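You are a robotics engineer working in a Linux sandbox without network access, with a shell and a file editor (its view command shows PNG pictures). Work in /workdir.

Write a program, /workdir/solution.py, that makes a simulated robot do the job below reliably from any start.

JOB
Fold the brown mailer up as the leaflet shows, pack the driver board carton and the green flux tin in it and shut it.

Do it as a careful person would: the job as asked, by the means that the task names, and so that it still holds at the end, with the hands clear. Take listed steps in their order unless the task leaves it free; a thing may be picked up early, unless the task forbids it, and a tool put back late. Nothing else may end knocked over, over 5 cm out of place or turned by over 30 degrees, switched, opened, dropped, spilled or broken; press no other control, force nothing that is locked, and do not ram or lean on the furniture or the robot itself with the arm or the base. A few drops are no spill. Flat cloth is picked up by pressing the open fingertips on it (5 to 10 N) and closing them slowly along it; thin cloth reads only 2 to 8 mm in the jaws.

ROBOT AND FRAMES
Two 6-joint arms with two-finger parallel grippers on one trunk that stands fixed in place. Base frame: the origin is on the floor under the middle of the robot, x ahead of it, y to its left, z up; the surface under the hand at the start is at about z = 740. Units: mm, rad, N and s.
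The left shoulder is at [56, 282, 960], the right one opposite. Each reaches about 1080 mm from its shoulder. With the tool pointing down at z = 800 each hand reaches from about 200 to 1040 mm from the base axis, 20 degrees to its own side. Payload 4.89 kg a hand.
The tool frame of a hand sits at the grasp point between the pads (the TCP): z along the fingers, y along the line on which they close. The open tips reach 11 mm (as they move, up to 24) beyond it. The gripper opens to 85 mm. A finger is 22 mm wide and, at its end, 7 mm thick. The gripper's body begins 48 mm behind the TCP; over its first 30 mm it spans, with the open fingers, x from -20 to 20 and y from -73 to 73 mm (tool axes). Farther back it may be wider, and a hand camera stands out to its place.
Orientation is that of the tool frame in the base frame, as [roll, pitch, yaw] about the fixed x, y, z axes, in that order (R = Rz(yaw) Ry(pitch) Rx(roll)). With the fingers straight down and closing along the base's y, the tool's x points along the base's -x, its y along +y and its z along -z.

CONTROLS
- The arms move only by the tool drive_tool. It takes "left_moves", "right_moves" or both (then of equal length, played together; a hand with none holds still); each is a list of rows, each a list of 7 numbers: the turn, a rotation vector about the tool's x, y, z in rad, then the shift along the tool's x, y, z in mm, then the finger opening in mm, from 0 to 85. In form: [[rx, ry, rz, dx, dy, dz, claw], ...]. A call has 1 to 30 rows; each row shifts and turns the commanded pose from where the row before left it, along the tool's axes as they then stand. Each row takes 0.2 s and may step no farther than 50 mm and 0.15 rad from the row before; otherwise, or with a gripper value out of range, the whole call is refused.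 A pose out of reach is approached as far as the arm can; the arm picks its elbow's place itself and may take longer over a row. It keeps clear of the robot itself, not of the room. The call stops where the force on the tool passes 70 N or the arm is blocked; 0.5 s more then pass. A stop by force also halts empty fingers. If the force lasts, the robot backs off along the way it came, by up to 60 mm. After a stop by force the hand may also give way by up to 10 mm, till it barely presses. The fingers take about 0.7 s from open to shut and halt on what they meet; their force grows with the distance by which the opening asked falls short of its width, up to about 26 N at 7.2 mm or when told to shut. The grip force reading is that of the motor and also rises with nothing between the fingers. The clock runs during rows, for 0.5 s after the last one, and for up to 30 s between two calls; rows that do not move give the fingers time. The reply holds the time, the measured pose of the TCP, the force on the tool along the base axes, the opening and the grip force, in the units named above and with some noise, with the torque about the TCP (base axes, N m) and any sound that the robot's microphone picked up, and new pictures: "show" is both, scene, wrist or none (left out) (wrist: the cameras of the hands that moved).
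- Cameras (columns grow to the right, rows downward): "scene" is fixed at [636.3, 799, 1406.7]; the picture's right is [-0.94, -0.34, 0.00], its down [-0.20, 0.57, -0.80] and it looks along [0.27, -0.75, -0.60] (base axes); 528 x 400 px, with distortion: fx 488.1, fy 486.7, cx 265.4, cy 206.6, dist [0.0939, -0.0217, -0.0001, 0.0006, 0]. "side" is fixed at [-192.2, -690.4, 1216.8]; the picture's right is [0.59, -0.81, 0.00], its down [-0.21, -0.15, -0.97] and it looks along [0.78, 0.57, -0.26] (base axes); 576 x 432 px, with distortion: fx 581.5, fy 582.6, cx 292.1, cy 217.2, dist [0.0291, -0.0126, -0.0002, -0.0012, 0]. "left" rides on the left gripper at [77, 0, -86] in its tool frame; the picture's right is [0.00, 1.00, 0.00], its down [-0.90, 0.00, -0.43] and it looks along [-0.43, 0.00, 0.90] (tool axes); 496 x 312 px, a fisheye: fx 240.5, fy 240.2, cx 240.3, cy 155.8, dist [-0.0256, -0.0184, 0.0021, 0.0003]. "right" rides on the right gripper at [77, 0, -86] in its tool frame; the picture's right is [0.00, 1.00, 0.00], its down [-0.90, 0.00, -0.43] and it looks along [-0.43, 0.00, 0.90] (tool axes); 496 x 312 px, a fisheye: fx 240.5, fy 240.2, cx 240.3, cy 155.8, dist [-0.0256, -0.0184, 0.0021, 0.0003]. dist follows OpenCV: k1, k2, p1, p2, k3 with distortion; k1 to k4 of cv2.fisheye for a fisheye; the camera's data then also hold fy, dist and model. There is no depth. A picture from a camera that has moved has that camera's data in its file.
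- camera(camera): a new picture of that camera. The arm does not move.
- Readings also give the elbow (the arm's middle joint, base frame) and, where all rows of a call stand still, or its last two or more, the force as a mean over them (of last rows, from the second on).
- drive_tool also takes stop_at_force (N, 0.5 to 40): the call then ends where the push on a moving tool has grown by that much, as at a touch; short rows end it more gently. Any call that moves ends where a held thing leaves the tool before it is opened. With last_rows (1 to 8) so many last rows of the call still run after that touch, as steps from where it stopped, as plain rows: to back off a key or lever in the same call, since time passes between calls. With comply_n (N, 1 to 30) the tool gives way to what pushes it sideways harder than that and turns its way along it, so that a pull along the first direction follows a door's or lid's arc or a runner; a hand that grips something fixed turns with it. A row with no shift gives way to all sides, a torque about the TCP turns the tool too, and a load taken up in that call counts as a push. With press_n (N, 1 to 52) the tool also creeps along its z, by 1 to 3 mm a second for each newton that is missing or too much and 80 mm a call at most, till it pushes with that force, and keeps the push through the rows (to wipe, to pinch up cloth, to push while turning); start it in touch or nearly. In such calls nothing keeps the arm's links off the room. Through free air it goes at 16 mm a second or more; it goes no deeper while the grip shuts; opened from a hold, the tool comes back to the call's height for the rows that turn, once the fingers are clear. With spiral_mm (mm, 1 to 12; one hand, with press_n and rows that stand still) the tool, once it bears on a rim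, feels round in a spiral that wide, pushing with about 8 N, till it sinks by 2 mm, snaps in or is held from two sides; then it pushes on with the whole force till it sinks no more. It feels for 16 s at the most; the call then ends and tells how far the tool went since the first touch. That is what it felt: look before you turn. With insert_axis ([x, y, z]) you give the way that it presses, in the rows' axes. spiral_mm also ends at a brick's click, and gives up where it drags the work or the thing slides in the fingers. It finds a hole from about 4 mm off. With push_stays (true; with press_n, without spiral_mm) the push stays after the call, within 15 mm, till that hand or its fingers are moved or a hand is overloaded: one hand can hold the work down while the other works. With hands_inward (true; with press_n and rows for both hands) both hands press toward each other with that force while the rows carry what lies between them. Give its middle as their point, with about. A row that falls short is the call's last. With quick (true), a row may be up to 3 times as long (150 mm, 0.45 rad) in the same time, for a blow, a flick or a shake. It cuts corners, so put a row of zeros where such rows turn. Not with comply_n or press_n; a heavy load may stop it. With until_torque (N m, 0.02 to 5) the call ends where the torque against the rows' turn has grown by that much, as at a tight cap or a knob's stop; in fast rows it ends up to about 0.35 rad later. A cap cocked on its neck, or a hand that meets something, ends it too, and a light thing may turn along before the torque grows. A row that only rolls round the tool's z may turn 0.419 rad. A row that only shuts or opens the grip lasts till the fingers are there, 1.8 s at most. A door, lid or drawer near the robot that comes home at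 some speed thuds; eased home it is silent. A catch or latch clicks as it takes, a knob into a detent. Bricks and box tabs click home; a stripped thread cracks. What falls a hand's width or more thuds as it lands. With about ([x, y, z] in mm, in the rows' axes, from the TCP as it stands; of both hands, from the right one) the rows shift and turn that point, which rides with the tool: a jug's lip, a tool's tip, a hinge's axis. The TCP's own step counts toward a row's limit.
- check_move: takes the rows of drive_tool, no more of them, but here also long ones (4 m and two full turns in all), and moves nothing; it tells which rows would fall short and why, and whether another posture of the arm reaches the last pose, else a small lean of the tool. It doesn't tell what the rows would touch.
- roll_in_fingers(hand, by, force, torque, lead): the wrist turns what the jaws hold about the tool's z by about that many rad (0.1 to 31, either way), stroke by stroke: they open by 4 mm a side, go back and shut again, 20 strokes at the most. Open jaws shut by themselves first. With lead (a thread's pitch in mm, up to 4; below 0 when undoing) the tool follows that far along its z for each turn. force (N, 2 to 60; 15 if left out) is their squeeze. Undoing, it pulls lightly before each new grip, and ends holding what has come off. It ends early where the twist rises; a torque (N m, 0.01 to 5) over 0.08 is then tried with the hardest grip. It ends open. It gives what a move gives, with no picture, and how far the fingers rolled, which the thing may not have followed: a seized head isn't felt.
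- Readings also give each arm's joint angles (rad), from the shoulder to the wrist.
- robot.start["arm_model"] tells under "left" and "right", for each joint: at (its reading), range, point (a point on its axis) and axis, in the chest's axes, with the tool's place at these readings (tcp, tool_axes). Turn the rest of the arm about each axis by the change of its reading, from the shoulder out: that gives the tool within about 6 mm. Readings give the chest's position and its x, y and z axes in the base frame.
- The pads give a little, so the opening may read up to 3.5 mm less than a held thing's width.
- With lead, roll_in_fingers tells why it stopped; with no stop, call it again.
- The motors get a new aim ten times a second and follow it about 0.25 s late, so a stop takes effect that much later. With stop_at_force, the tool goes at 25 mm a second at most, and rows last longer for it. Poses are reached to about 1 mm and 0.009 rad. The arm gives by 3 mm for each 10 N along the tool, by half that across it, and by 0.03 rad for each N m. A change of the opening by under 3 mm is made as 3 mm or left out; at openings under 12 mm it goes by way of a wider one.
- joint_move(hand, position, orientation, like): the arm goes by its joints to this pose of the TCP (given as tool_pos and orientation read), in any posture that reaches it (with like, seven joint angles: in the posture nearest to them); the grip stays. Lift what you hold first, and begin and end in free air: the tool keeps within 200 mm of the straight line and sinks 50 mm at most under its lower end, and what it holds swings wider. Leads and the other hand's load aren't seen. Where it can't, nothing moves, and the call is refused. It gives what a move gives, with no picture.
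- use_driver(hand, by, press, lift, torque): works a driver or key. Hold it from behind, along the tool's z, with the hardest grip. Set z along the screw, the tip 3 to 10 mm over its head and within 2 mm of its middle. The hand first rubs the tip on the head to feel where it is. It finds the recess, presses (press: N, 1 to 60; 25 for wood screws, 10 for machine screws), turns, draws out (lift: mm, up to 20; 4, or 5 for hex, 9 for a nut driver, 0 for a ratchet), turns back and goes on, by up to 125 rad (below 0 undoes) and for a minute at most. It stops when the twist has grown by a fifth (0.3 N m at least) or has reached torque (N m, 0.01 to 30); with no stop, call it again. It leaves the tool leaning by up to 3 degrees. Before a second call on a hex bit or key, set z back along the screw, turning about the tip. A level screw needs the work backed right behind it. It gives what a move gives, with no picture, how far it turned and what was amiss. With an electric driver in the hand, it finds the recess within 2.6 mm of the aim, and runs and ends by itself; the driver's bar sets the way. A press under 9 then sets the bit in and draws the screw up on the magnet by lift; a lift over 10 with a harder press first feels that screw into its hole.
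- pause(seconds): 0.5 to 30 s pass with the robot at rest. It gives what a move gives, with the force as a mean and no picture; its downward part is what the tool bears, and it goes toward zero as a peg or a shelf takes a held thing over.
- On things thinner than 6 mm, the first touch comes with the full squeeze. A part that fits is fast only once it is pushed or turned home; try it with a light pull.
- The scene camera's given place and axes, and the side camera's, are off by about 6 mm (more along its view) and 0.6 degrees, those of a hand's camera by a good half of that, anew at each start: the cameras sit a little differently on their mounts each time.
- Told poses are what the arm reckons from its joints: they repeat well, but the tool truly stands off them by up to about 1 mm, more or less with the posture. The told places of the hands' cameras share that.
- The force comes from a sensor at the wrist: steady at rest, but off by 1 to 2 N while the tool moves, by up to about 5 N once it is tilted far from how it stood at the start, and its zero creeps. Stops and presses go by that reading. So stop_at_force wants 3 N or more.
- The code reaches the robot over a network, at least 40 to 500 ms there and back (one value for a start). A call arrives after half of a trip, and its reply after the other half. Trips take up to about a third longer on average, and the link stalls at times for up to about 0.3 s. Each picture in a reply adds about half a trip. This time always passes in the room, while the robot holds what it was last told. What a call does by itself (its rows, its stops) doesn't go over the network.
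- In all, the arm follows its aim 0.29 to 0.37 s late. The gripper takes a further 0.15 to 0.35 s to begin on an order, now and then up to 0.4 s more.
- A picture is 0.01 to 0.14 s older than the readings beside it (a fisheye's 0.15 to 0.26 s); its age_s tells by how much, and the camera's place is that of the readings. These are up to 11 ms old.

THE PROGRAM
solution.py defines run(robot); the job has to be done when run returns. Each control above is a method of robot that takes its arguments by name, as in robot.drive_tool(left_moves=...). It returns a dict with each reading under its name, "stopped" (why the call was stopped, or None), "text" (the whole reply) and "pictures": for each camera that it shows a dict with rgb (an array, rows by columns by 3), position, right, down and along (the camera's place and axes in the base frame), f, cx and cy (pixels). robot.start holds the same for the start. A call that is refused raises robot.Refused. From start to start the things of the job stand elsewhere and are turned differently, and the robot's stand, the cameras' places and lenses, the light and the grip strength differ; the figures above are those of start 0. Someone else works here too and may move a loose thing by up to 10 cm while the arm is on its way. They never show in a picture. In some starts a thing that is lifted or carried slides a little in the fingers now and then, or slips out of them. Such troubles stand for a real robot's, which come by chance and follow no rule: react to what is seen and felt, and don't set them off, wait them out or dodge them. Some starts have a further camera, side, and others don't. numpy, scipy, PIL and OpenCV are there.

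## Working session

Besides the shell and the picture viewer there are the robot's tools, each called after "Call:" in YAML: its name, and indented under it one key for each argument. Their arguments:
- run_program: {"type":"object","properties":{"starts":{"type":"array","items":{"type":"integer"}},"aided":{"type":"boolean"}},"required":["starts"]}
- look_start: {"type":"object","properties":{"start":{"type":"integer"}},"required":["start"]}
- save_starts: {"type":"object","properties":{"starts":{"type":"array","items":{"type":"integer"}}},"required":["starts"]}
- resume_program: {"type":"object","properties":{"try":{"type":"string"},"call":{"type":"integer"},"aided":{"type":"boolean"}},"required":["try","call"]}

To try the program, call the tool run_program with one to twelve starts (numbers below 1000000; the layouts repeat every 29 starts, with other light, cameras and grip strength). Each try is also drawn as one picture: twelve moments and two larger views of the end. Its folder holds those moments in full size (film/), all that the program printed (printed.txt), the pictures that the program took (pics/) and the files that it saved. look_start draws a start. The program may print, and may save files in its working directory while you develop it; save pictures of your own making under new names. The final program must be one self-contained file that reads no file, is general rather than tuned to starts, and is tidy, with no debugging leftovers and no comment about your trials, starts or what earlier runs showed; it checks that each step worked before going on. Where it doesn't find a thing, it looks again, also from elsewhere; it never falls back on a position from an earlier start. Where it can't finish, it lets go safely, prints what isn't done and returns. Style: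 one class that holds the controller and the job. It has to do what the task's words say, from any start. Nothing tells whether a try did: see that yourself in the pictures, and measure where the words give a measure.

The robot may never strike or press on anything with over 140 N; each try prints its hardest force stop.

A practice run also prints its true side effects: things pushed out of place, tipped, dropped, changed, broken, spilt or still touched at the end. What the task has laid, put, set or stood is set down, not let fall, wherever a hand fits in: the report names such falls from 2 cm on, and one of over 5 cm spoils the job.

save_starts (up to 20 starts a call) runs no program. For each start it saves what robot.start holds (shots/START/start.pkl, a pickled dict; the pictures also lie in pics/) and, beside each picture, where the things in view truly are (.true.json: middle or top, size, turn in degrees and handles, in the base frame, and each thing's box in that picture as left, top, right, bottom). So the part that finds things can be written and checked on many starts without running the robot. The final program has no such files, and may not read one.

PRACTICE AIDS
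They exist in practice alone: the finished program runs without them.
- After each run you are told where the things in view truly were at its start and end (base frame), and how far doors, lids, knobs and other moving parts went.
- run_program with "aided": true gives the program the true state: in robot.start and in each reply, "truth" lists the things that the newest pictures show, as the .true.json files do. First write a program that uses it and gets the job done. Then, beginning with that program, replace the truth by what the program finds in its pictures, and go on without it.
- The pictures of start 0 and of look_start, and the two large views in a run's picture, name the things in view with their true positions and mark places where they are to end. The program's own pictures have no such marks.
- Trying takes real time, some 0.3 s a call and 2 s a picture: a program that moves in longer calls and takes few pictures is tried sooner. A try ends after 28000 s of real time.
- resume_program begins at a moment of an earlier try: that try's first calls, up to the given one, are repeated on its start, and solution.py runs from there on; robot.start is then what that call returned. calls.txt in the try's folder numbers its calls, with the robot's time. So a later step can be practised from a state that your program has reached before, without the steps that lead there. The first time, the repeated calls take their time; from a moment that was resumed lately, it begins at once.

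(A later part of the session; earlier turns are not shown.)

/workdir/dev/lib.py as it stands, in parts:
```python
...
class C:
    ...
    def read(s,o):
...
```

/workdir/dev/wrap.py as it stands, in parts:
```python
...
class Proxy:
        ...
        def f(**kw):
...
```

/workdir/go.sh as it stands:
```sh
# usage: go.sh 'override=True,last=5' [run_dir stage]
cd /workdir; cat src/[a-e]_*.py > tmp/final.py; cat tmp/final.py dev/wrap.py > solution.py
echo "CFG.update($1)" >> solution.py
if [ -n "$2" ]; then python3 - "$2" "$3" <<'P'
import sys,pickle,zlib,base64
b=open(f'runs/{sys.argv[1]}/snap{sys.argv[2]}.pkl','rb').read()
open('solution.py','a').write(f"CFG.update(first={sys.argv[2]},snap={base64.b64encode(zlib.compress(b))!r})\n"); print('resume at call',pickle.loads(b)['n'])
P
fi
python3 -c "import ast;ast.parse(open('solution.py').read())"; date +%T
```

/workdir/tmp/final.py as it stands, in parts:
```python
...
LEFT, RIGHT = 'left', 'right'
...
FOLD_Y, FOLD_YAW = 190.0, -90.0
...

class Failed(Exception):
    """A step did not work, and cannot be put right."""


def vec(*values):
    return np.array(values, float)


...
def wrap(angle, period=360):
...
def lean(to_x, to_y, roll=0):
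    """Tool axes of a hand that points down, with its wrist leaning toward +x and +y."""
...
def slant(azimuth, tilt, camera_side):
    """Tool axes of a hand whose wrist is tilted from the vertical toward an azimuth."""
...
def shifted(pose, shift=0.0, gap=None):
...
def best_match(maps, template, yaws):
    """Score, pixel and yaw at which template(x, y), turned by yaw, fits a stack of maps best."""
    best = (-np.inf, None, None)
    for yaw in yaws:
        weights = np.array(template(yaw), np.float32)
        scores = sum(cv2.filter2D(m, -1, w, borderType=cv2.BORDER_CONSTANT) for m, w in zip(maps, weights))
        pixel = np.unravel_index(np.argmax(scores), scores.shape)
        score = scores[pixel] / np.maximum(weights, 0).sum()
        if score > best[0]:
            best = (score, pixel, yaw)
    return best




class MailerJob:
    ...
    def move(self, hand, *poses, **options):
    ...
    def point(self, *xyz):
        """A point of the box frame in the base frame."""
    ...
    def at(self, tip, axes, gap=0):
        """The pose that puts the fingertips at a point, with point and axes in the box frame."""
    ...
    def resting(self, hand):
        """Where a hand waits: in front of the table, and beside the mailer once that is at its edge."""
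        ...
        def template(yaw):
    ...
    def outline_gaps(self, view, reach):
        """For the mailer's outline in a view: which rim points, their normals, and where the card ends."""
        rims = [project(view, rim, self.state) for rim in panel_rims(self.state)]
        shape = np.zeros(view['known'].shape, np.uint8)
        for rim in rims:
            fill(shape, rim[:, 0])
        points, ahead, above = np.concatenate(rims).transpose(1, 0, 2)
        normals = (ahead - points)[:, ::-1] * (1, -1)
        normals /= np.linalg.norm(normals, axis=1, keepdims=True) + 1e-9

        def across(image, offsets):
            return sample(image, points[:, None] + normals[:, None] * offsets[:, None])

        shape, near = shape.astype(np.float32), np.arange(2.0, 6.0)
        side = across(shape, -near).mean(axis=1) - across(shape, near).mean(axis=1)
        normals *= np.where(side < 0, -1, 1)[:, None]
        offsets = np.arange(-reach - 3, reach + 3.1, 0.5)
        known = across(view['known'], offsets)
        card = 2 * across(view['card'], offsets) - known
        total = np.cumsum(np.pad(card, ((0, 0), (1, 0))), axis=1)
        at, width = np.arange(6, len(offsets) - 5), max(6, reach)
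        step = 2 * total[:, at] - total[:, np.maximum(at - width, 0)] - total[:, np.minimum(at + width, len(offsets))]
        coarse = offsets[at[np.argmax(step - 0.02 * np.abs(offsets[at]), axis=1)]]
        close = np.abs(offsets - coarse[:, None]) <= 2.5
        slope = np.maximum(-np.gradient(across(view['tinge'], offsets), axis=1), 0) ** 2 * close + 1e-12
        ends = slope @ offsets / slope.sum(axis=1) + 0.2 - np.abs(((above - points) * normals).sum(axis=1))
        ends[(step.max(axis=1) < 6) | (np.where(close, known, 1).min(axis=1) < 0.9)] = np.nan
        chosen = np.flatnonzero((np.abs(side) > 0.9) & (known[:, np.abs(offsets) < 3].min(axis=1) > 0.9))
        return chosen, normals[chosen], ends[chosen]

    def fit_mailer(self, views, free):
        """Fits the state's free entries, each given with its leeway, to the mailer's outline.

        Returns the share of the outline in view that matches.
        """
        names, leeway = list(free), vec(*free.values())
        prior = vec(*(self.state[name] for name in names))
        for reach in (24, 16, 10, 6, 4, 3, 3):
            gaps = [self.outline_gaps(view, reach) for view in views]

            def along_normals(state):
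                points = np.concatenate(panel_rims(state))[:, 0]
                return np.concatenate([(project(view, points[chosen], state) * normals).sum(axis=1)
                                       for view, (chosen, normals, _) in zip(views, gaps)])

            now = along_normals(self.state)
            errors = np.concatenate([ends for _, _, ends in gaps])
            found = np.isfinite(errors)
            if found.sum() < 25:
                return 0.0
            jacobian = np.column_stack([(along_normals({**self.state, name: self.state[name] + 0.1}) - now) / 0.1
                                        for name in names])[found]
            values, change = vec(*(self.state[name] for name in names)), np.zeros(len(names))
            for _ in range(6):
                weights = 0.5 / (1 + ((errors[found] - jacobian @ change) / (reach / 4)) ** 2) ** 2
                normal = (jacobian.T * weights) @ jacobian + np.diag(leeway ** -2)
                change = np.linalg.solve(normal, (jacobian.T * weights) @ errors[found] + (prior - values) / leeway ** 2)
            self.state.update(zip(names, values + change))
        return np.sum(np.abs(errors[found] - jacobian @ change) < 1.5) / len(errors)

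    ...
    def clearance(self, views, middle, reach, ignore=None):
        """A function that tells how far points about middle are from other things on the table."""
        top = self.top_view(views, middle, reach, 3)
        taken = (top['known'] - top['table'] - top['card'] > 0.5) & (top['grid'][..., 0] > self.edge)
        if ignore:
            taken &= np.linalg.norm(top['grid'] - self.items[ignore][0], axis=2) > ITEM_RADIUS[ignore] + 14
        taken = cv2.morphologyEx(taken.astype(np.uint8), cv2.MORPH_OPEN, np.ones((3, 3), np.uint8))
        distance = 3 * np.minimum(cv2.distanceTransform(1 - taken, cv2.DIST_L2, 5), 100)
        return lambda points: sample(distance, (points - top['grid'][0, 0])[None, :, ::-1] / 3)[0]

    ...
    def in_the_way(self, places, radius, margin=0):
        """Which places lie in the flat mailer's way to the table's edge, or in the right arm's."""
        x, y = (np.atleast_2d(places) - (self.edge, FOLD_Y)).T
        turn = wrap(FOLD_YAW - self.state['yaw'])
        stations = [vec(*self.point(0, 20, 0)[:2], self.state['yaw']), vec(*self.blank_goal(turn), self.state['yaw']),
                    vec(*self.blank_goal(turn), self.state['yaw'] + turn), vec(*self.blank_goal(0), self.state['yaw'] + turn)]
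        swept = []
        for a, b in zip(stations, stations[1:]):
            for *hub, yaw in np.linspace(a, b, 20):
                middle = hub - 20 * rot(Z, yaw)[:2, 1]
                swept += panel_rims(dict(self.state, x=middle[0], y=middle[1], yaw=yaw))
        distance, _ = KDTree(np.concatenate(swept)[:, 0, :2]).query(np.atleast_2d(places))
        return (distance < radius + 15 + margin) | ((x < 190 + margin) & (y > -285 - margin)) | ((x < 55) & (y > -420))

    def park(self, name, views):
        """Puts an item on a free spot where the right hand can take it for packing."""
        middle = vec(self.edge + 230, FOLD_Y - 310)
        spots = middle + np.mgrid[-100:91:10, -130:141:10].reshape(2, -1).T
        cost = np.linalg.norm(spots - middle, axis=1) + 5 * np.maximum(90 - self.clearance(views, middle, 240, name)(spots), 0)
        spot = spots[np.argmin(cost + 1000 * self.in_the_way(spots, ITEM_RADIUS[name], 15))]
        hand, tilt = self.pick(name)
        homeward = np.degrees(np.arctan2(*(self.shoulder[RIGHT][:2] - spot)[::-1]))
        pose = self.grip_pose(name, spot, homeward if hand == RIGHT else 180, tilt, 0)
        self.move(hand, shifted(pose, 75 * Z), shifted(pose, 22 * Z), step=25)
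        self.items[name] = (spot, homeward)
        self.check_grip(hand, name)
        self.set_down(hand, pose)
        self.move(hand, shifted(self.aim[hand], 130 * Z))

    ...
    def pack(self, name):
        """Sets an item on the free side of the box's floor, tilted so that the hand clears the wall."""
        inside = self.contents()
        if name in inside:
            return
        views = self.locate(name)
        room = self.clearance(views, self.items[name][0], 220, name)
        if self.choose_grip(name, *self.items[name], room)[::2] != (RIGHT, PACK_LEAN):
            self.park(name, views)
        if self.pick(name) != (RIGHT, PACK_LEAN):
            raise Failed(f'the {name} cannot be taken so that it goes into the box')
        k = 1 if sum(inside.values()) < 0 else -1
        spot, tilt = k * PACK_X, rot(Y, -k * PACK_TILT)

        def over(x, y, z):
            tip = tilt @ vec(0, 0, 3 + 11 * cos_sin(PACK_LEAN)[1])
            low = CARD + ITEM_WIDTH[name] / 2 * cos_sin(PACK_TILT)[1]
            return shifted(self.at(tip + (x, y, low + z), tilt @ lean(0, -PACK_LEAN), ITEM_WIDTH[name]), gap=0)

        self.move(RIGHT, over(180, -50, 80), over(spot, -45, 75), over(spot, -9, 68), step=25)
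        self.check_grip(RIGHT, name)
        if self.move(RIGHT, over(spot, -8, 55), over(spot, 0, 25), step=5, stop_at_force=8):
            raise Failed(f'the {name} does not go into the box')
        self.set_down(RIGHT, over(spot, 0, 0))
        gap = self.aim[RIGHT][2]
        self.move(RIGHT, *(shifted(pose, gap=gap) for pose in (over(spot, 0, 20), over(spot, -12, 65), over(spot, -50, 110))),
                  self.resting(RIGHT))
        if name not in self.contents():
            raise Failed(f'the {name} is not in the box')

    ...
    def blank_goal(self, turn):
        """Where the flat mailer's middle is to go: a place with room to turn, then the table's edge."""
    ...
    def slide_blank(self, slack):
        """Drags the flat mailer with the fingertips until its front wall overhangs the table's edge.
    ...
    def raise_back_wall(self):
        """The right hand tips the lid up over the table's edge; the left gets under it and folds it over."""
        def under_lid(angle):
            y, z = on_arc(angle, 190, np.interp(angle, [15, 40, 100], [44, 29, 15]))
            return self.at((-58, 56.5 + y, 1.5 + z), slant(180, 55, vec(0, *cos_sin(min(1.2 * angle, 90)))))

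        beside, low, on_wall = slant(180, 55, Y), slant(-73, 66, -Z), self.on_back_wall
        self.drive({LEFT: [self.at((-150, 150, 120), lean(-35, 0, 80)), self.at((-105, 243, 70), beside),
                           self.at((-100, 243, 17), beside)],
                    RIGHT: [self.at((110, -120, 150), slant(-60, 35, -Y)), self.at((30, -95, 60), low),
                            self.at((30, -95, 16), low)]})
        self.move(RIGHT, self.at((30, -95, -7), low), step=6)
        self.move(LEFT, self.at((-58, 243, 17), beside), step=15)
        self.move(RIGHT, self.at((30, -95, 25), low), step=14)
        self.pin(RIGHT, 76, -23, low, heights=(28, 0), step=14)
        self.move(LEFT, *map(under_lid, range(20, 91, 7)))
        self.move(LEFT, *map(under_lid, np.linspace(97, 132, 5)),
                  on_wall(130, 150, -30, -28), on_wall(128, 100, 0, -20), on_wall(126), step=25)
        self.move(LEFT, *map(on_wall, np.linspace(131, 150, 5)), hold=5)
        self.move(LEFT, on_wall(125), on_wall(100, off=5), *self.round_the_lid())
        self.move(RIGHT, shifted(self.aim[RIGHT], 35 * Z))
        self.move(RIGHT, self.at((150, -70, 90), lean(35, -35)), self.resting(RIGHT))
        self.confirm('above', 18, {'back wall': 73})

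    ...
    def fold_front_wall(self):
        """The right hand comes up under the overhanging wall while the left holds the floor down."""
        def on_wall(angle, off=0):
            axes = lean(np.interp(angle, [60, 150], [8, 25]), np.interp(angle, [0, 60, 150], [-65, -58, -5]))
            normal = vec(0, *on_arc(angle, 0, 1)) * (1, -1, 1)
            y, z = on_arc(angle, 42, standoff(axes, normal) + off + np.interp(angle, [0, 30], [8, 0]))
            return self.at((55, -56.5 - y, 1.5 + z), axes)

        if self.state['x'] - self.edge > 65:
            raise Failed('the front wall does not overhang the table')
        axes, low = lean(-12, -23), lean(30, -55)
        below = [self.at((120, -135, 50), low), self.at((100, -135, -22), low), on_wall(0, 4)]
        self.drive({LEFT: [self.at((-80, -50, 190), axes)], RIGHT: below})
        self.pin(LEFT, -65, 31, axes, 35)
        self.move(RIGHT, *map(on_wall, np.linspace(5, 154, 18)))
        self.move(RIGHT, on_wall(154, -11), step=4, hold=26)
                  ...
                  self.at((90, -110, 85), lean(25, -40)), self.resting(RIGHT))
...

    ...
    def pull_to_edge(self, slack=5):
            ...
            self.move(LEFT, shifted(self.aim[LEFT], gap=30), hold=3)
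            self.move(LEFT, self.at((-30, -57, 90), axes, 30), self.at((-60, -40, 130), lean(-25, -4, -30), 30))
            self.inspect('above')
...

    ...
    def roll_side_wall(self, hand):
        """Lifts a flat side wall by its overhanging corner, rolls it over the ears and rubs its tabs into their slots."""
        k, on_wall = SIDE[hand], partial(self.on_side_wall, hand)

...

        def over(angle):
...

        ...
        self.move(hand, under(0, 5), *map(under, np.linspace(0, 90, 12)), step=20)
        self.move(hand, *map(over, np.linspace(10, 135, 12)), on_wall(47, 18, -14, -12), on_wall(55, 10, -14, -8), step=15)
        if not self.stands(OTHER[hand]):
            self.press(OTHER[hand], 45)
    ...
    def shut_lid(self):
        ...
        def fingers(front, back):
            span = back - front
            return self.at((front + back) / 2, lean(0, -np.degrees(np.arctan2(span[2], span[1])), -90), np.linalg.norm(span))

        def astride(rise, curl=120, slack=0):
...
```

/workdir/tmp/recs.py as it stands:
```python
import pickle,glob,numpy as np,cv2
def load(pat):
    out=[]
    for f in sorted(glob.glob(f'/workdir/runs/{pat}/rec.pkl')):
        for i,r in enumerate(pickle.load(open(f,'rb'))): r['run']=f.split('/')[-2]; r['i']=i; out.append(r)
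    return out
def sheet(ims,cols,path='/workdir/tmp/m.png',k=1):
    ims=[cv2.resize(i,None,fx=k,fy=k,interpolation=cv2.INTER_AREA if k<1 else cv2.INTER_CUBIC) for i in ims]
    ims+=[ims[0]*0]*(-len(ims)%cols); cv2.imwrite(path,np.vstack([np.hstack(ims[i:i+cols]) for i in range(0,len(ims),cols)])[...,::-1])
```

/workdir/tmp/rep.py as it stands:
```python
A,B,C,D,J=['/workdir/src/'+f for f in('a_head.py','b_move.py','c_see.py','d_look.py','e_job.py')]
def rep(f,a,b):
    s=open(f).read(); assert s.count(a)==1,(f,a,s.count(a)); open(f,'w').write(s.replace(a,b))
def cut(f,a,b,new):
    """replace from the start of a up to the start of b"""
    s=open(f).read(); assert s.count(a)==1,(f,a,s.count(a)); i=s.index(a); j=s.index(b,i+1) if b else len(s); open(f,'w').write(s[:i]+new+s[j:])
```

```bash
cd /workdir; ls tmp/*leaf* 2>/dev/null; cd tmp; cat > j4.py <<'P'
from off import *
from PIL import Image
im=np.array(Image.open('/workdir/runs/050_start28/film/'+sorted(__import__('os').listdir('/workdir/runs/050_start28/film'))[0]).convert('RGB')); print(im.shape)
R=load('050_start3'); r=[r for r in R if r['cam']=='left'][1]
cv2.imwrite('m.png',cv2.resize(r['pic']['rgb'][::-1,::-1],None,fx=2.4,fy=2.4,interpolation=cv2.INTER_CUBIC)[...,::-1])
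P
python3 j4.py; ls /workdir/pics | head
```

```text
(400, 640, 3)
```

```bash
cd /workdir; python3 - <<'P'
import cv2,glob
fs=sorted(glob.glob('shots/*/pics/*scene.png'))+sorted(glob.glob('shots/*/pics/*side.png')); print(len(fs),fs[:2])
ims=[cv2.imread(f) for f in ['runs/050_start3/film/'+sorted(__import__('os').listdir('runs/050_start3/film'))[0]]]
side=sorted(glob.glob('shots/*/pics/*side.png'))
print([ (f.split('/')[1]) for f in side][:20])
a=cv2.imread('start0/pics/000_side.png'); print(a.shape)
cv2.imwrite('tmp/m.png',cv2.resize(ims[0][90:330,40:260],None,fx=4,fy=4,interpolation=cv2.INTER_CUBIC))
P
```

```text
58 ['shots/0/pics/000_scene.png', 'shots/1/pics/000_scene.png']
['0', '1', '10', '11', '12', '13', '14', '15', '16', '17', '18', '19', '2', '20', '21', '22', '23', '24', '25', '26']
(432, 576, 3)
```

View /workdir/tmp/m.png

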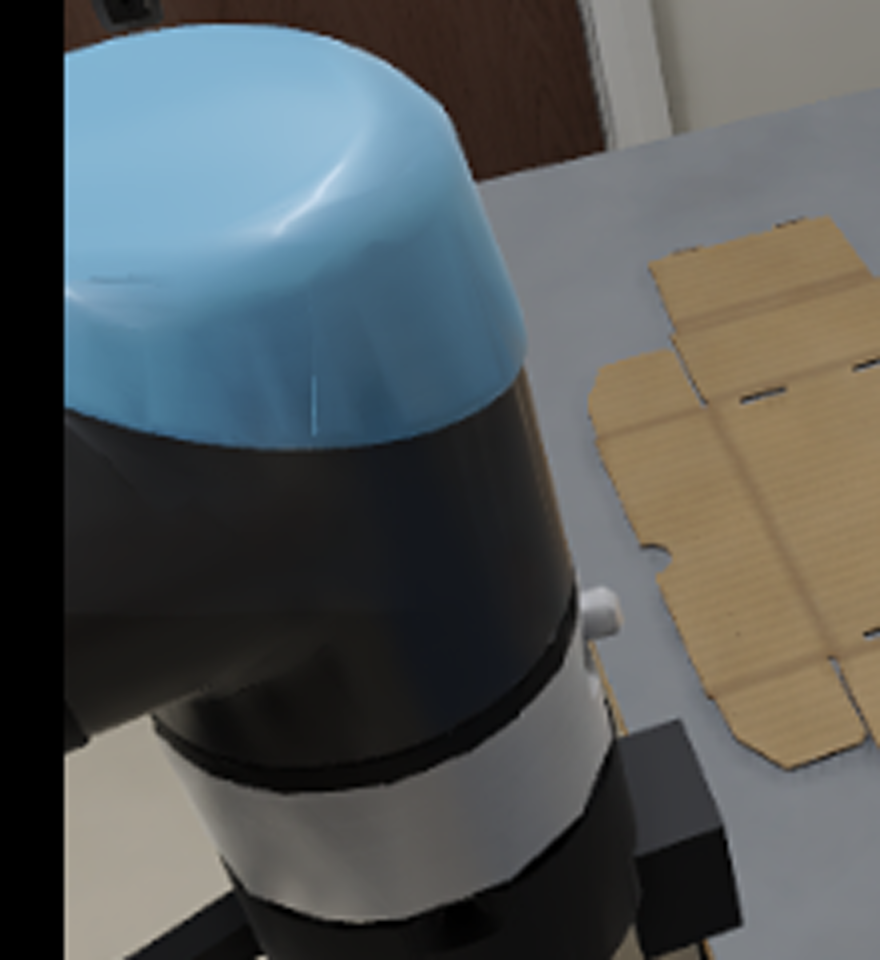

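```bash
cd /workdir; python3 - <<'P'
import cv2,glob,pickle,numpy as np,sys
sys.path.insert(0,'tmp')
from off import *
R=load('050_start9'); rs=[r for r in R if r['cam']=='left' and r['tag']=='clear_the_way'][:2]
out=[]
for r in rs[1:]+[r for r in R if r['tag']=='pack_carton' and r['cam']=='left'][:1]:
    out.append(cv2.resize(r['pic']['rgb'][::-1,::-1],None,fx=2,fy=2,interpolation=cv2.INTER_CUBIC)[:400,:,::-1])
a=cv2.imread('runs/048_start16/film/00_0s.png'); b=cv2.resize(a[130:330,50:250],(992,992),interpolation=cv2.INTER_CUBIC)
cv2.imwrite('tmp/m.png',b)
P
```

```text
(no output)
```

View /workdir/tmp/m.png

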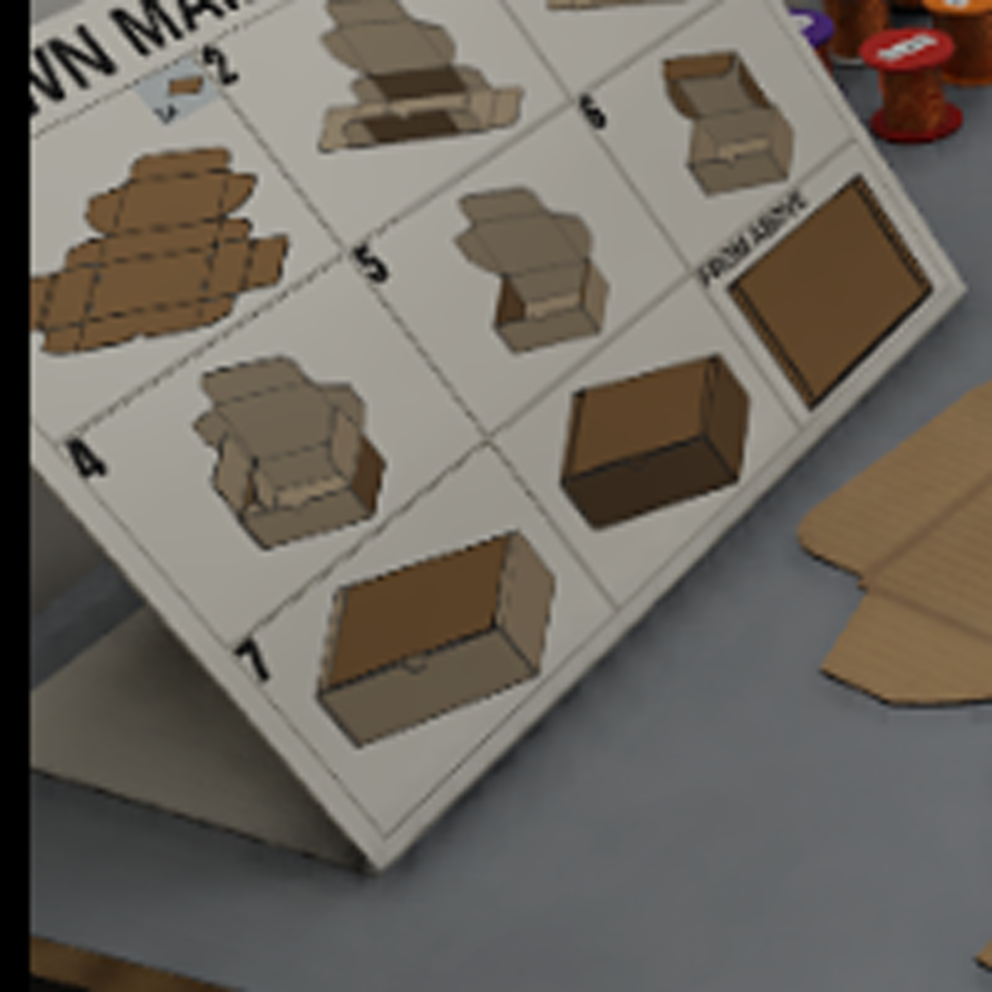

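```bash
cd /workdir/tmp; cat > e61.py <<'P'
from rep import *
rep(J,"""        if self.state['x'] - self.edge > 65:
            raise Failed('the front wall does not overhang the table')
""","""        self.slide_blank(slack=15)
""")
rep(J,"""        beside, low, on_wall = slant(180, 55, Y)""","""        self.slide_blank(slack=8)
        beside, low, on_wall = slant(180, 55, Y)""")
rep(J,"""        taken = (top['known'] - top['table'] - top['card'] > 0.5) & (top['grid'][..., 0] > self.edge)
""","""        flat = top['table'] if self.at_edge else top['table'] + top['card']
        taken = (top['known'] - flat > 0.5) & (top['grid'][..., 0] > self.edge)
""")
P
python3 e61.py; cd ..; cat src/[a-e]_*.py > tmp/final.py; awk 'length>120{print FILENAME": "FNR" "length}' src/*.py; python3 -m pyflakes tmp/final.py 2>&1 | head; tail -c 60 src/a_head.py | od -c | tail -4; head -c 30 src/b_move.py | od -c | head -2
cat >> dev/wrap.py <<'P'
P
grep -n "def exp" -r dev/*.py | head -3
```

```text
src/c_see.py: 164 121
src/e_job.py: 106 126
src/e_job.py: 119 127
src/e_job.py: 176 126
src/e_job.py: 362 122
src/e_job.py: 383 123
src/e_job.py: 486 125
python3.13: No module named pyflakes
0000020   e   s   t       =       (   s   c   o   r   e   ,       p   i
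0000040   x   e   l   ,       y   a   w   )  \n                   r   e
0000060   t   u   r   n       b   e   s   t  \n  \n  \n
0000074
0000000  \n  \n   c   l   a   s   s       M   a   i   l   e   r   J   o
0000020   b   :  \n                   "   "   "   D   r   i   v
```

```bash
cd /workdir/tmp; cat > e62.py <<'P'
from rep import *
cut(A,"class Failed(Exception):","def vec(","")
s=open(A).read().rstrip('\n')+'\n'; open(A,'w').write(s)
for f in (B,C,D,J):
    s=open(f).read().replace('Failed','RuntimeError'); open(f,'w').write(s)
rep(C,"""        ends = slope @ offsets / slope.sum(axis=1) + 0.2 - np.abs(((above - points) * normals).sum(axis=1))
""","""        thickness = np.abs(((above - points) * normals).sum(axis=1))
        ends = slope @ offsets / slope.sum(axis=1) + 0.2 - thickness
""")
rep(C,"""                change = np.linalg.solve(normal, (jacobian.T * weights) @ errors[found] + (prior - values) / leeway ** 2)
""","""                pull = (jacobian.T * weights) @ errors[found] + (prior - values) / leeway ** 2
                change = np.linalg.solve(normal, pull)
""")
cut(J,"        turn = wrap(FOLD_YAW - self.state['yaw'])\n        stations","        swept = []","""        turn = wrap(FOLD_YAW - self.state['yaw'])
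        hubs = [self.point(0, 20, 0)[:2], self.blank_goal(turn), self.blank_goal(turn), self.blank_goal(0)]
        stations = np.column_stack([hubs, self.state['yaw'] + vec(0, 0, turn, turn)])
""")
rep(J,"""        cost = np.linalg.norm(spots - middle, axis=1) + 5 * np.maximum(90 - self.clearance(views, middle, 240, name)(spots), 0)
""","""        room = self.clearance(views, middle, 240, name)
        cost = np.linalg.norm(spots - middle, axis=1) + 5 * np.maximum(90 - room(spots), 0)
""")
rep(J,"""        gap = self.aim[RIGHT][2]
        self.move(RIGHT, *(shifted(pose, gap=gap) for pose in (over(spot, 0, 20), over(spot, -12, 65), over(spot, -50, 110))),
                  self.resting(RIGHT))
""","""        way_out = [over(spot, 0, 20), over(spot, -12, 65), over(spot, -50, 110)]
        self.move(RIGHT, *(shifted(pose, gap=self.aim[RIGHT][2]) for pose in way_out), self.resting(RIGHT))
""")
rep(J,'''"""Lifts a flat side wall by its overhanging corner, rolls it over the ears and rubs its tabs into their slots."""''','''"""Lifts a flat side wall by its overhanging corner, rolls it over the ears and rubs its tabs home."""''')
rep(J,"""on_wall(47, 18, -14, -12), on_wall(55, 10, -14, -8), step=15)""","""
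                  on_wall(47, 18, -14, -12), on_wall(55, 10, -14, -8), step=15)""")
rep(J,"np.linspace(10, 135, 12)), \n","np.linspace(10, 135, 12)),\n")
rep(J,"""            return self.at((front + back) / 2, lean(0, -np.degrees(np.arctan2(span[2], span[1])), -90), np.linalg.norm(span))
""","""            slope = np.degrees(np.arctan2(span[2], span[1]))
            return self.at((front + back) / 2, lean(0, -slope, -90), np.linalg.norm(span))
""")
rep(A,'''"""Score, pixel and yaw at which template(x, y), turned by yaw, fits a stack of maps best."""''','''"""The score, pixel and yaw at which the weights of template(yaw) fit a stack of maps best."""''')
rep(J,"self.move(LEFT, self.at((-30, -57, 90), axes, 30), self.at((-60, -40, 130), lean(-25, -4, -30), 30))","self.move(LEFT, self.at((-30, -57, 90), axes, 30), shifted(clear, gap=30))")
P
python3 e62.py; cd ..; awk 'length>120{print FILENAME": "FNR" "length}' src/*.py; grep -n Failed dev/*.py | head -3; ./go.sh 'tol=3'; for n in 0 28; do python3 dev/dry2.py $n; done; sed -n 28,42p tmp/final.py; grep -n -B4 -A2 "^class" tmp/final.py
```

```text
19:42:32
The mailer is folded, packed and shut.
0 dry 213 calls 573 s [('ton', 'r', 22.0), ('ton', 'r', 22.0), ('ton', 'r', 22.0), ('tin', 'r', 22.0), ('tin', 'r', 22.0)]
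The mailer is folded, packed and shut.
28 dry 236 calls 615 s [('tin', 'r', 22.0), ('ton', 'r', 36), ('ton', 'r', 36), ('tin', 'r', 22.0), ('ton', 'r', 22.0), ('tin', 'r', 22.0), ('tin', 'r', 22.0)]
REACH = 916.0
FOLD_Y, FOLD_YAW = 190.0, -90.0
PACK_X, PACK_LEAN, PACK_TILT = 36.0, 22.0, 14.0
POSE_LEEWAY = {'x': 30, 'y': 30, 'yaw': 10}
LOOSE_CREASES = ('back wall', 'front wall', 'lid', 'flap',
                 *(f'{side} {name}' for side in SIDE for name in ('front ear', 'back ear', 'inner wall', 'wing')))
CAMERA_AT = np.array([77.0, 0.0, -86.0])
FINGERTIP = np.array([[i * x, j * y, z] for x, y, z in ((11, 7.5, 0), (10, 13, -6))
                      for i in (-1, 1) for j in (-1, 1)])


def vec(*values):
    return np.array(values, float)


226-            best = (score, pixel, yaw)
227-    return best
228-
229-
230:class MailerJob:
231-    """Drives the robot, keeps track of the mailer and does the job step by step."""
232-
```

```bash
cd /workdir; cp tmp/final.py solution.py; cp tmp/final.py tmp/final_v1.py; grep -nE "open\(|pickle|truth|print\(" solution.py; wc -l solution.py
```

```text
1222:                print(f'Stopped, as {trouble}. Not done: {", ".join(step[0] for step in steps)}.')
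1225:        print('The mailer is folded, packed and shut.')
1229 solution.py
```

Call:
run_program:
  starts: [1016,1017,1019,1020,1022,1023,1025,1026,1027,1030,1031,1033]

```text
start 1016: the program ran to its end; ended at 622 s after 219 calls; force stops 0; side effects: none; picture: runs/051_start1016/film.png
truly, at the start (base frame, mm): brown mailer middle [710.0, 229.0, 741.0], turned -106.0 degrees; driver board carton middle [798.0, -104.0, 748.0], turned 108.0 degrees; brown mailer inside top [714.0, 228.0, 743.0], turned -106.0 degrees; green flux tin middle [921.0, 0.0, 748.0], turned 95.0 degrees; brown mailer left front ear middle [662.0, 363.0, 741.0], turned to -0.0 degrees (shut 90.0, open 0.0); brown mailer front wall middle [628.0, 253.0, 741.0], turned to 0.0 degrees (shut 90.0, open 0.0); duster middle [699.0, -276.0, 757.0], its own corners [[765.0, -186.0, 741.0], [799.0, -281.0, 746.0], [630.0, -288.0, 749.0], [645.0, -199.0, 741.0]], 25% lying open; brown mailer left outer wall middle [745.0, 347.0, 741.0], turned to -0.0 degrees (shut 90.0, open 0.0); brown mailer left wall top middle [754.0, 378.0, 741.0], turned to 0.0 degrees (shut 90.0, open 0.0); brown mailer right front ear middle [597.0, 143.0, 741.0], turned to -0.0 degrees (shut 90.0, open 0.0); brown mailer left inner wall middle [763.0, 408.0, 741.0], turned to 0.0 degrees (shut 90.0, open 0.0); brown mailer right inner wall middle [657.0, 50.0, 741.0], turned to 0.0 degrees (shut 90.0, open 0.0); brown mailer right wall top middle [666.0, 81.0, 741.0], turned to 0.0 degrees (shut 90.0, open 0.0); brown mailer right outer wall middle [675.0, 112.0, 741.0], turned to -0.0 degrees (shut 90.0, open 0.0); brown mailer left back ear middle [823.0, 316.0, 741.0], turned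 to 0.0 degrees (shut 90.0, open 0.0); brown mailer back wall middle [792.0, 205.0, 741.0], turned to -0.0 degrees (shut 90.0, open 0.0)
truly, at the end (base frame, mm): brown mailer middle [685.0, 185.0, 741.0], turned -90.0 degrees; driver board carton middle [684.0, 224.0, 751.0], turned 0.0 degrees; brown mailer inside top [689.0, 185.0, 743.0], turned -90.0 degrees; green flux tin middle [686.0, 152.0, 751.0], turned 64.0 degrees; brown mailer left wall top middle [685.0, 275.0, 799.0], turned to 92.0 degrees (shut 90.0, open 0.0); brown mailer right wall top middle [685.0, 95.0, 799.0], turned to 91.5 degrees (shut 90.0, open 0.0); brown mailer left front ear middle [653.0, 275.0, 770.0], turned to 89.5 degrees (shut 90.0, open 0.0); brown mailer right front ear middle [653.0, 95.0, 770.0], turned to 89.5 degrees (shut 90.0, open 0.0); brown mailer left outer wall middle [685.0, 279.0, 771.0], turned to 89.5 degrees (shut 90.0, open 0.0); brown mailer right outer wall middle [685.0, 92.0, 771.0], turned to 89.5 degrees (shut 90.0, open 0.0); brown mailer left lid wing middle [685.0, 265.0, 777.0], turned to 95.4 degrees (shut 90.0, open 0.0); brown mailer left inner wall middle [685.0, 272.0, 771.0], turned to 87.2 degrees (shut 90.0, open 0.0); brown mailer right lid wing middle [685.0, 106.0, 777.0], turned to 96.7 degrees (shut 90.0, open 0.0); brown mailer right inner wall middle [685.0, 99.0, 771.0], turned to 87.8 degrees (shut 90.0, open 0.0); brown mailer left back ear middle [716.0, 275.0, 769.0], turned to 89.5 degrees (shut 90.0, open 0.0); brown mailer right back ear middle [716.0, 95.0, 769.0], turned to 89.5 degrees (shut 90.0, open 0.0)
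truly, parts that move: brown mailer left front ear turns from 90 (shut) to 0 (open) degrees: -0 at the start, -49.9 to 156.8 on the way, 89.5 at the end; brown mailer front wall turns from 90 (shut) to 0 (open) degrees: 0 at the start, -2.4 to 152.4 on the way, 89.1 at the end; brown mailer left outer wall turns from 90 (shut) to 0 (open) degrees: -0 at the start, -0 to 90.1 on the way, 89.5 at the end; brown mailer left wall top turns from 90 (shut) to 0 (open) degrees: 0 at the start, 0 to 99.1 on the way, 92 at the end; brown mailer right front ear turns from 90 (shut) to 0 (open) degrees: -0 at the start, -49.9 to 154.3 on the way, 89.5 at the end; brown mailer left inner wall turns from 90 (shut) to 0 (open) degrees: 0 at the start, 0 to 108.5 on the way, 87.2 at the end; brown mailer right inner wall turns from 90 (shut) to 0 (open) degrees: 0 at the start, 0 to 108.7 on the way, 87.8 at the end; brown mailer right wall top turns from 90 (shut) to 0 (open) degrees: 0 at the start, -1.4 to 99 on the way, 91.5 at the end
The mailer is folded, packed and shut.

start 1017: the program ran to its end; ended at 640 s after 231 calls; force stops 0; side effects: none; picture: runs/051_start1017/film.png
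truly, at the start (base frame, mm): brown mailer middle [771.0, 81.0, 741.0], turned -117.0 degrees; driver board carton middle [798.0, -214.0, 748.0], turned 175.0 degrees; brown mailer inside top [774.0, 79.0, 743.0], turned -117.0 degrees; green flux tin middle [919.0, -272.0, 748.0], turned -114.0 degrees; duster middle [749.0, -376.0, 757.0], its own corners [[815.0, -286.0, 741.0], [849.0, -381.0, 746.0], [680.0, -388.0, 749.0], [695.0, -299.0, 741.0]], 25% lying open; brown mailer right inner wall middle [685.0, -85.0, 741.0], turned to 0.0 degrees (shut 90.0, open 0.0); brown mailer right wall top middle [700.0, -57.0, 741.0], turned to 0.0 degrees (shut 90.0, open 0.0); brown mailer front wall middle [695.0, 120.0, 741.0], turned to 0.0 degrees (shut 90.0, open 0.0); brown mailer left front ear middle [748.0, 221.0, 741.0], turned to -0.0 degrees (shut 90.0, open 0.0); brown mailer right outer wall middle [715.0, -28.0, 741.0], turned to -0.0 degrees (shut 90.0, open 0.0); brown mailer right front ear middle [643.0, 17.0, 741.0], turned to -0.0 degrees (shut 90.0, open 0.0); brown mailer right back ear middle [793.0, -60.0, 741.0], turned to 0.0 degrees (shut 90.0, open 0.0); green wax stick middle [940.0, -340.0, 775.0], turned -90.0 degrees; brown mailer right lid wing middle [875.0, -89.0, 741.0], turned to 0.0 degrees (shut 90.0, open 0.0); blue polishing block middle [940.0, -410.0, 766.0], turned -90.0 degrees; brown mailer left outer wall middle [827.0, 190.0, 741.0], turned to -0.0 degrees (shut 90.0, open 0.0)
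truly, at the end (base frame, mm): brown mailer middle [733.0, 185.0, 741.0], turned -88.0 degrees; driver board carton middle [729.0, 223.0, 751.0], turned -180.0 degrees; brown mailer inside top [737.0, 185.0, 743.0], turned -88.0 degrees; green flux tin middle [735.0, 151.0, 751.0], turned -81.0 degrees; brown mailer left wall top middle [731.0, 275.0, 799.0], turned to 91.7 degrees (shut 90.0, open 0.0); brown mailer right wall top middle [736.0, 94.0, 799.0], turned to 91.6 degrees (shut 90.0, open 0.0); brown mailer left front ear middle [699.0, 274.0, 770.0], turned to 89.5 degrees (shut 90.0, open 0.0); brown mailer right front ear middle [704.0, 94.0, 770.0], turned to 89.5 degrees (shut 90.0, open 0.0); brown mailer left outer wall middle [731.0, 278.0, 771.0], turned to 89.5 degrees (shut 90.0, open 0.0); brown mailer right outer wall middle [736.0, 91.0, 771.0], turned to 89.5 degrees (shut 90.0, open 0.0); brown mailer left lid wing middle [731.0, 264.0, 776.0], turned to 97.7 degrees (shut 90.0, open 0.0); brown mailer left inner wall middle [731.0, 271.0, 771.0], turned to 87.6 degrees (shut 90.0, open 0.0); brown mailer right inner wall middle [736.0, 98.0, 771.0], turned to 87.7 degrees (shut 90.0, open 0.0); brown mailer right lid wing middle [736.0, 106.0, 776.0], turned to 99.3 degrees (shut 90.0, open 0.0); brown mailer left back ear middle [762.0, 276.0, 769.0], turned to 89.5 degrees (shut 90.0, open 0.0); brown mailer right back ear middle [767.0, 95.0, 769.0], turned to 89.5 degrees (shut 90.0, open 0.0)
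truly, parts that move: brown mailer right inner wall turns from 90 (shut) to 0 (open) degrees: 0 at the start, 0 to 109.5 on the way, 87.7 at the end; brown mailer right wall top turns from 90 (shut) to 0 (open) degrees: 0 at the start, -1.1 to 98.7 on the way, 91.6 at the end; brown mailer front wall turns from 90 (shut) to 0 (open) degrees: 0 at the start, -2.4 to 150 on the way, 89.2 at the end; brown mailer left front ear turns from 90 (shut) to 0 (open) degrees: -0 at the start, -41 to 153.6 on the way, 89.5 at the end; brown mailer right outer wall turns from 90 (shut) to 0 (open) degrees: -0 at the start, -0.1 to 90.4 on the way, 89.5 at the end; brown mailer right front ear turns from 90 (shut) to 0 (open) degrees: -0 at the start, -41 to 152.6 on the way, 89.5 at the end; brown mailer right back ear turns from 90 (shut) to 0 (open) degrees: 0 at the start, -47.4 to 152.8 on the way, 89.5 at the end; brown mailer right lid wing turns from 90 (shut) to 0 (open) degrees: 0 at the start, 0 to 172 on the way, 99.3 at the end
The mailer is folded, packed and shut.

start 1019: the program ran to its end; ended at 631 s after 251 calls; force stops 0; side effects: none; picture: runs/051_start1019/film.png
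truly, at the start (base frame, mm): brown mailer middle [805.0, 206.0, 741.0], turned -146.0 degrees; driver board carton middle [703.0, -70.0, 748.0], turned 106.0 degrees; brown mailer inside top [807.0, 203.0, 743.0], turned -146.0 degrees; green flux tin middle [880.0, -169.0, 748.0], turned 62.0 degrees; duster middle [699.0, -276.0, 757.0], its own corners [[765.0, -186.0, 741.0], [799.0, -281.0, 746.0], [630.0, -288.0, 749.0], [645.0, -199.0, 741.0]], 25% lying open; brown mailer right front ear middle [662.0, 211.0, 741.0], turned to -0.0 degrees (shut 90.0, open 0.0); brown mailer front wall middle [757.0, 277.0, 741.0], turned to 0.0 degrees (shut 90.0, open 0.0); brown mailer right outer wall middle [703.0, 137.0, 741.0], turned to -0.0 degrees (shut 90.0, open 0.0); brown mailer right wall top middle [677.0, 119.0, 741.0], turned to 0.0 degrees (shut 90.0, open 0.0); brown mailer right inner wall middle [650.0, 101.0, 741.0], turned to 0.0 degrees (shut 90.0, open 0.0); brown mailer left front ear middle [852.0, 340.0, 741.0], turned to -0.0 degrees (shut 90.0, open 0.0); brown mailer right back ear middle [757.0, 72.0, 741.0], turned to 0.0 degrees (shut 90.0, open 0.0); green wax stick middle [890.0, -240.0, 775.0], turned -90.0 degrees; brown mailer back wall middle [853.0, 135.0, 741.0], turned to -0.0 degrees (shut 90.0, open 0.0); brown mailer left outer wall middle [906.0, 275.0, 741.0], turned to -0.0 degrees (shut 90.0, open 0.0); blue polishing block middle [890.0, -310.0, 766.0], turned -90.0 degrees
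truly, at the end (base frame, mm): brown mailer middle [688.0, 186.0, 741.0], turned -90.0 degrees; driver board carton middle [689.0, 224.0, 751.0], turned -1.0 degrees; brown mailer inside top [692.0, 186.0, 743.0], turned -90.0 degrees; green flux tin middle [687.0, 153.0, 751.0], turned 92.0 degrees; brown mailer left wall top middle [689.0, 276.0, 799.0], turned to 92.0 degrees (shut 90.0, open 0.0); brown mailer right wall top middle [688.0, 96.0, 799.0], turned to 91.3 degrees (shut 90.0, open 0.0); brown mailer left front ear middle [657.0, 276.0, 770.0], turned to 89.5 degrees (shut 90.0, open 0.0); brown mailer right front ear middle [656.0, 96.0, 770.0], turned to 89.5 degrees (shut 90.0, open 0.0); brown mailer left outer wall middle [689.0, 280.0, 771.0], turned to 89.5 degrees (shut 90.0, open 0.0); brown mailer left lid wing middle [689.0, 266.0, 776.0], turned to 95.4 degrees (shut 90.0, open 0.0); brown mailer right outer wall middle [688.0, 93.0, 771.0], turned to 89.5 degrees (shut 90.0, open 0.0); brown mailer left inner wall middle [689.0, 273.0, 771.0], turned to 87.3 degrees (shut 90.0, open 0.0); brown mailer right lid wing middle [688.0, 106.0, 776.0], turned to 95.8 degrees (shut 90.0, open 0.0); brown mailer right inner wall middle [688.0, 100.0, 771.0], turned to 88.0 degrees (shut 90.0, open 0.0); brown mailer left back ear middle [720.0, 276.0, 769.0], turned to 89.5 degrees (shut 90.0, open 0.0); brown mailer right back ear middle [719.0, 96.0, 769.0], turned to 89.5 degrees (shut 90.0, open 0.0)
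truly, parts that move: brown mailer right front ear turns from 90 (shut) to 0 (open) degrees: -0 at the start, -43 to 154.7 on the way, 89.5 at the end; brown mailer front wall turns from 90 (shut) to 0 (open) degrees: 0 at the start, -2.4 to 150.6 on the way, 89.1 at the end; brown mailer right outer wall turns from 90 (shut) to 0 (open) degrees: -0 at the start, -0.1 to 90.4 on the way, 89.5 at the end; brown mailer right wall top turns from 90 (shut) to 0 (open) degrees: 0 at the start, -1.3 to 98.5 on the way, 91.3 at the end; brown mailer right inner wall turns from 90 (shut) to 0 (open) degrees: 0 at the start, 0 to 108.8 on the way, 88 at the end; brown mailer left front ear turns from 90 (shut) to 0 (open) degrees: -0 at the start, -43 to 158.5 on the way, 89.5 at the end; brown mailer right back ear turns from 90 (shut) to 0 (open) degrees: 0 at the start, -46.7 to 150.3 on the way, 89.5 at the end; brown mailer back wall turns from 90 (shut) to 0 (open) degrees: -0 at the start, -0.8 to 153.5 on the way, 91.3 at the end
The mailer is folded, packed and shut.

start 1020: the program ran to its end; ended at 673 s after 263 calls; force stops 0; side effects: none; picture: runs/051_start1020/film.png
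truly, at the start (base frame, mm): brown mailer middle [707.0, 183.0, 741.0], turned -65.0 degrees; driver board carton middle [731.0, -139.0, 748.0], turned 86.0 degrees; brown mailer inside top [710.0, 184.0, 743.0], turned -65.0 degrees; green flux tin middle [947.0, -32.0, 748.0], turned 142.0 degrees; duster middle [699.0, -276.0, 757.0], its own corners [[765.0, -186.0, 741.0], [799.0, -281.0, 746.0], [630.0, -288.0, 749.0], [645.0, -199.0, 741.0]], 25% lying open; brown mailer left inner wall middle [629.0, 352.0, 741.0], turned to 0.0 degrees (shut 90.0, open 0.0); brown mailer left front ear middle [582.0, 252.0, 741.0], turned to -0.0 degrees (shut 90.0, open 0.0); brown mailer left wall top middle [642.0, 323.0, 741.0], turned to 0.0 degrees (shut 90.0, open 0.0); brown mailer left outer wall middle [656.0, 294.0, 741.0], turned to -0.0 degrees (shut 90.0, open 0.0); brown mailer left back ear middle [735.0, 322.0, 741.0], turned to 0.0 degrees (shut 90.0, open 0.0); brown mailer front wall middle [629.0, 147.0, 741.0], turned to 0.0 degrees (shut 90.0, open 0.0); brown mailer right front ear middle [678.0, 43.0, 741.0], turned to -0.0 degrees (shut 90.0, open 0.0); brown mailer back wall middle [784.0, 218.0, 741.0], turned to -0.0 degrees (shut 90.0, open 0.0); brown mailer right inner wall middle [784.0, 13.0, 741.0], turned to 0.0 degrees (shut 90.0, open 0.0); brown mailer left lid wing middle [818.0, 347.0, 741.0], turned to 0.0 degrees (shut 90.0, open 0.0); green wax stick middle [890.0, -240.0, 775.0], turned -90.0 degrees
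truly, at the end (base frame, mm): brown mailer middle [686.0, 185.0, 741.0], turned -90.0 degrees; driver board carton middle [686.0, 223.0, 751.0], turned 1.0 degrees; brown mailer inside top [690.0, 185.0, 743.0], turned -90.0 degrees; green flux tin middle [687.0, 151.0, 751.0], turned 108.0 degrees; brown mailer right wall top middle [687.0, 95.0, 799.0], turned to 91.4 degrees (shut 90.0, open 0.0); brown mailer left wall top middle [685.0, 275.0, 799.0], turned to 91.8 degrees (shut 90.0, open 0.0); brown mailer right front ear middle [655.0, 95.0, 770.0], turned to 89.5 degrees (shut 90.0, open 0.0); brown mailer left front ear middle [653.0, 275.0, 770.0], turned to 89.5 degrees (shut 90.0, open 0.0); brown mailer right outer wall middle [687.0, 92.0, 771.0], turned to 89.5 degrees (shut 90.0, open 0.0); brown mailer left outer wall middle [685.0, 279.0, 771.0], turned to 89.5 degrees (shut 90.0, open 0.0); brown mailer left lid wing middle [686.0, 265.0, 776.0], turned to 95.2 degrees (shut 90.0, open 0.0); brown mailer right lid wing middle [687.0, 106.0, 776.0], turned to 96.8 degrees (shut 90.0, open 0.0); brown mailer right inner wall middle [687.0, 99.0, 771.0], turned to 87.9 degrees (shut 90.0, open 0.0); brown mailer left inner wall middle [685.0, 272.0, 771.0], turned to 87.5 degrees (shut 90.0, open 0.0); brown mailer right back ear middle [718.0, 95.0, 769.0], turned to 89.5 degrees (shut 90.0, open 0.0); brown mailer left back ear middle [716.0, 276.0, 769.0], turned to 89.5 degrees (shut 90.0, open 0.0)
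truly, parts that move: brown mailer left inner wall turns from 90 (shut) to 0 (open) degrees: 0 at the start, 0 to 108.9 on the way, 87.5 at the end; brown mailer left front ear turns from 90 (shut) to 0 (open) degrees: -0 at the start, -44.6 to 154.8 on the way, 89.5 at the end; brown mailer left wall top turns from 90 (shut) to 0 (open) degrees: 0 at the start, 0 to 99 on the way, 91.8 at the end; brown mailer left outer wall turns from 90 (shut) to 0 (open) degrees: -0 at the start, -0 to 90.3 on the way, 89.5 at the end; brown mailer left back ear turns from 90 (shut) to 0 (open) degrees: 0 at the start, -47.2 to 153.5 on the way, 89.5 at the end; brown mailer front wall turns from 90 (shut) to 0 (open) degrees: 0 at the start, -2.5 to 151 on the way, 89.1 at the end; brown mailer right front ear turns from 90 (shut) to 0 (open) degrees: -0 at the start, -44.6 to 154.1 on the way, 89.5 at the end; brown mailer back wall turns from 90 (shut) to 0 (open) degrees: -0 at the start, -0.7 to 153.6 on the way, 91.3 at the end
The mailer is folded, packed and shut.

start 1022: the program ran to its end; ended at 703 s after 271 calls; force stops 0; side effects: none; picture: runs/051_start1022/film.png
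truly, at the start (base frame, mm): brown mailer middle [797.0, 158.0, 741.0], turned -55.0 degrees; driver board carton middle [670.0, -90.0, 748.0], turned -116.0 degrees; brown mailer inside top [800.0, 160.0, 743.0], turned -55.0 degrees; green flux tin middle [819.0, -199.0, 748.0], turned -2.0 degrees; brown mailer left inner wall middle [689.0, 310.0, 741.0], turned to 0.0 degrees (shut 90.0, open 0.0); brown mailer left front ear middle [662.0, 203.0, 741.0], turned to -0.0 degrees (shut 90.0, open 0.0); brown mailer left wall top middle [708.0, 284.0, 741.0], turned to 0.0 degrees (shut 90.0, open 0.0); brown mailer left outer wall middle [726.0, 258.0, 741.0], turned to -0.0 degrees (shut 90.0, open 0.0); duster middle [699.0, -376.0, 757.0], its own corners [[765.0, -286.0, 741.0], [799.0, -381.0, 746.0], [630.0, -388.0, 749.0], [645.0, -299.0, 741.0]], 25% lying open; brown mailer left back ear middle [800.0, 300.0, 741.0], turned to 0.0 degrees (shut 90.0, open 0.0); brown mailer front wall middle [727.0, 109.0, 741.0], turned to 0.0 degrees (shut 90.0, open 0.0); brown mailer left lid wing middle [877.0, 340.0, 741.0], turned to 0.0 degrees (shut 90.0, open 0.0); brown mailer back wall middle [867.0, 207.0, 741.0], turned to -0.0 degrees (shut 90.0, open 0.0); brown mailer right front ear middle [795.0, 15.0, 741.0], turned to -0.0 degrees (shut 90.0, open 0.0)
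truly, at the end (base frame, mm): brown mailer middle [686.0, 185.0, 741.0], turned -90.0 degrees; driver board carton middle [683.0, 224.0, 751.0], turned -179.0 degrees; brown mailer inside top [690.0, 185.0, 743.0], turned -90.0 degrees; green flux tin middle [688.0, 151.0, 751.0], turned -15.0 degrees; brown mailer left wall top middle [686.0, 275.0, 799.0], turned to 92.1 degrees (shut 90.0, open 0.0); brown mailer right wall top middle [685.0, 95.0, 799.0], turned to 91.2 degrees (shut 90.0, open 0.0); brown mailer left front ear middle [654.0, 275.0, 770.0], turned to 89.5 degrees (shut 90.0, open 0.0); brown mailer right front ear middle [653.0, 95.0, 770.0], turned to 89.5 degrees (shut 90.0, open 0.0); brown mailer left outer wall middle [686.0, 279.0, 771.0], turned to 89.5 degrees (shut 90.0, open 0.0); brown mailer right outer wall middle [685.0, 92.0, 771.0], turned to 89.5 degrees (shut 90.0, open 0.0); brown mailer left lid wing middle [686.0, 265.0, 776.0], turned to 94.7 degrees (shut 90.0, open 0.0); brown mailer left inner wall middle [686.0, 271.0, 771.0], turned to 87.2 degrees (shut 90.0, open 0.0); brown mailer right lid wing middle [686.0, 106.0, 776.0], turned to 96.9 degrees (shut 90.0, open 0.0); brown mailer right inner wall middle [685.0, 99.0, 771.0], turned to 88.1 degrees (shut 90.0, open 0.0); brown mailer left back ear middle [717.0, 275.0, 769.0], turned to 89.5 degrees (shut 90.0, open 0.0); brown mailer right back ear middle [716.0, 95.0, 769.0], turned to 89.5 degrees (shut 90.0, open 0.0)
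truly, parts that move: brown mailer left inner wall turns from 90 (shut) to 0 (open) degrees: 0 at the start, 0 to 108.3 on the way, 87.2 at the end; brown mailer left front ear turns from 90 (shut) to 0 (open) degrees: -0 at the start, -50.3 to 154.7 on the way, 89.5 at the end; brown mailer left wall top turns from 90 (shut) to 0 (open) degrees: 0 at the start, 0 to 99.1 on the way, 92.1 at the end; brown mailer left outer wall turns from 90 (shut) to 0 (open) degrees: -0 at the start, -0 to 90.3 on the way, 89.5 at the end; brown mailer left back ear turns from 90 (shut) to 0 (open) degrees: 0 at the start, -44.8 to 154.8 on the way, 89.5 at the end; brown mailer front wall turns from 90 (shut) to 0 (open) degrees: 0 at the start, -2.4 to 152.5 on the way, 89.1 at the end; brown mailer left lid wing turns from 90 (shut) to 0 (open) degrees: 0 at the start, 0 to 164.7 on the way, 94.7 at the end; brown mailer back wall turns from 90 (shut) to 0 (open) degrees: -0 at the start, -0.7 to 153 on the way, 91.3 at the end
The mailer is folded, packed and shut.

start 1023: the program ran to its end; ended at 641 s after 244 calls; force stops 0; side effects: none; picture: runs/051_start1023/film.png
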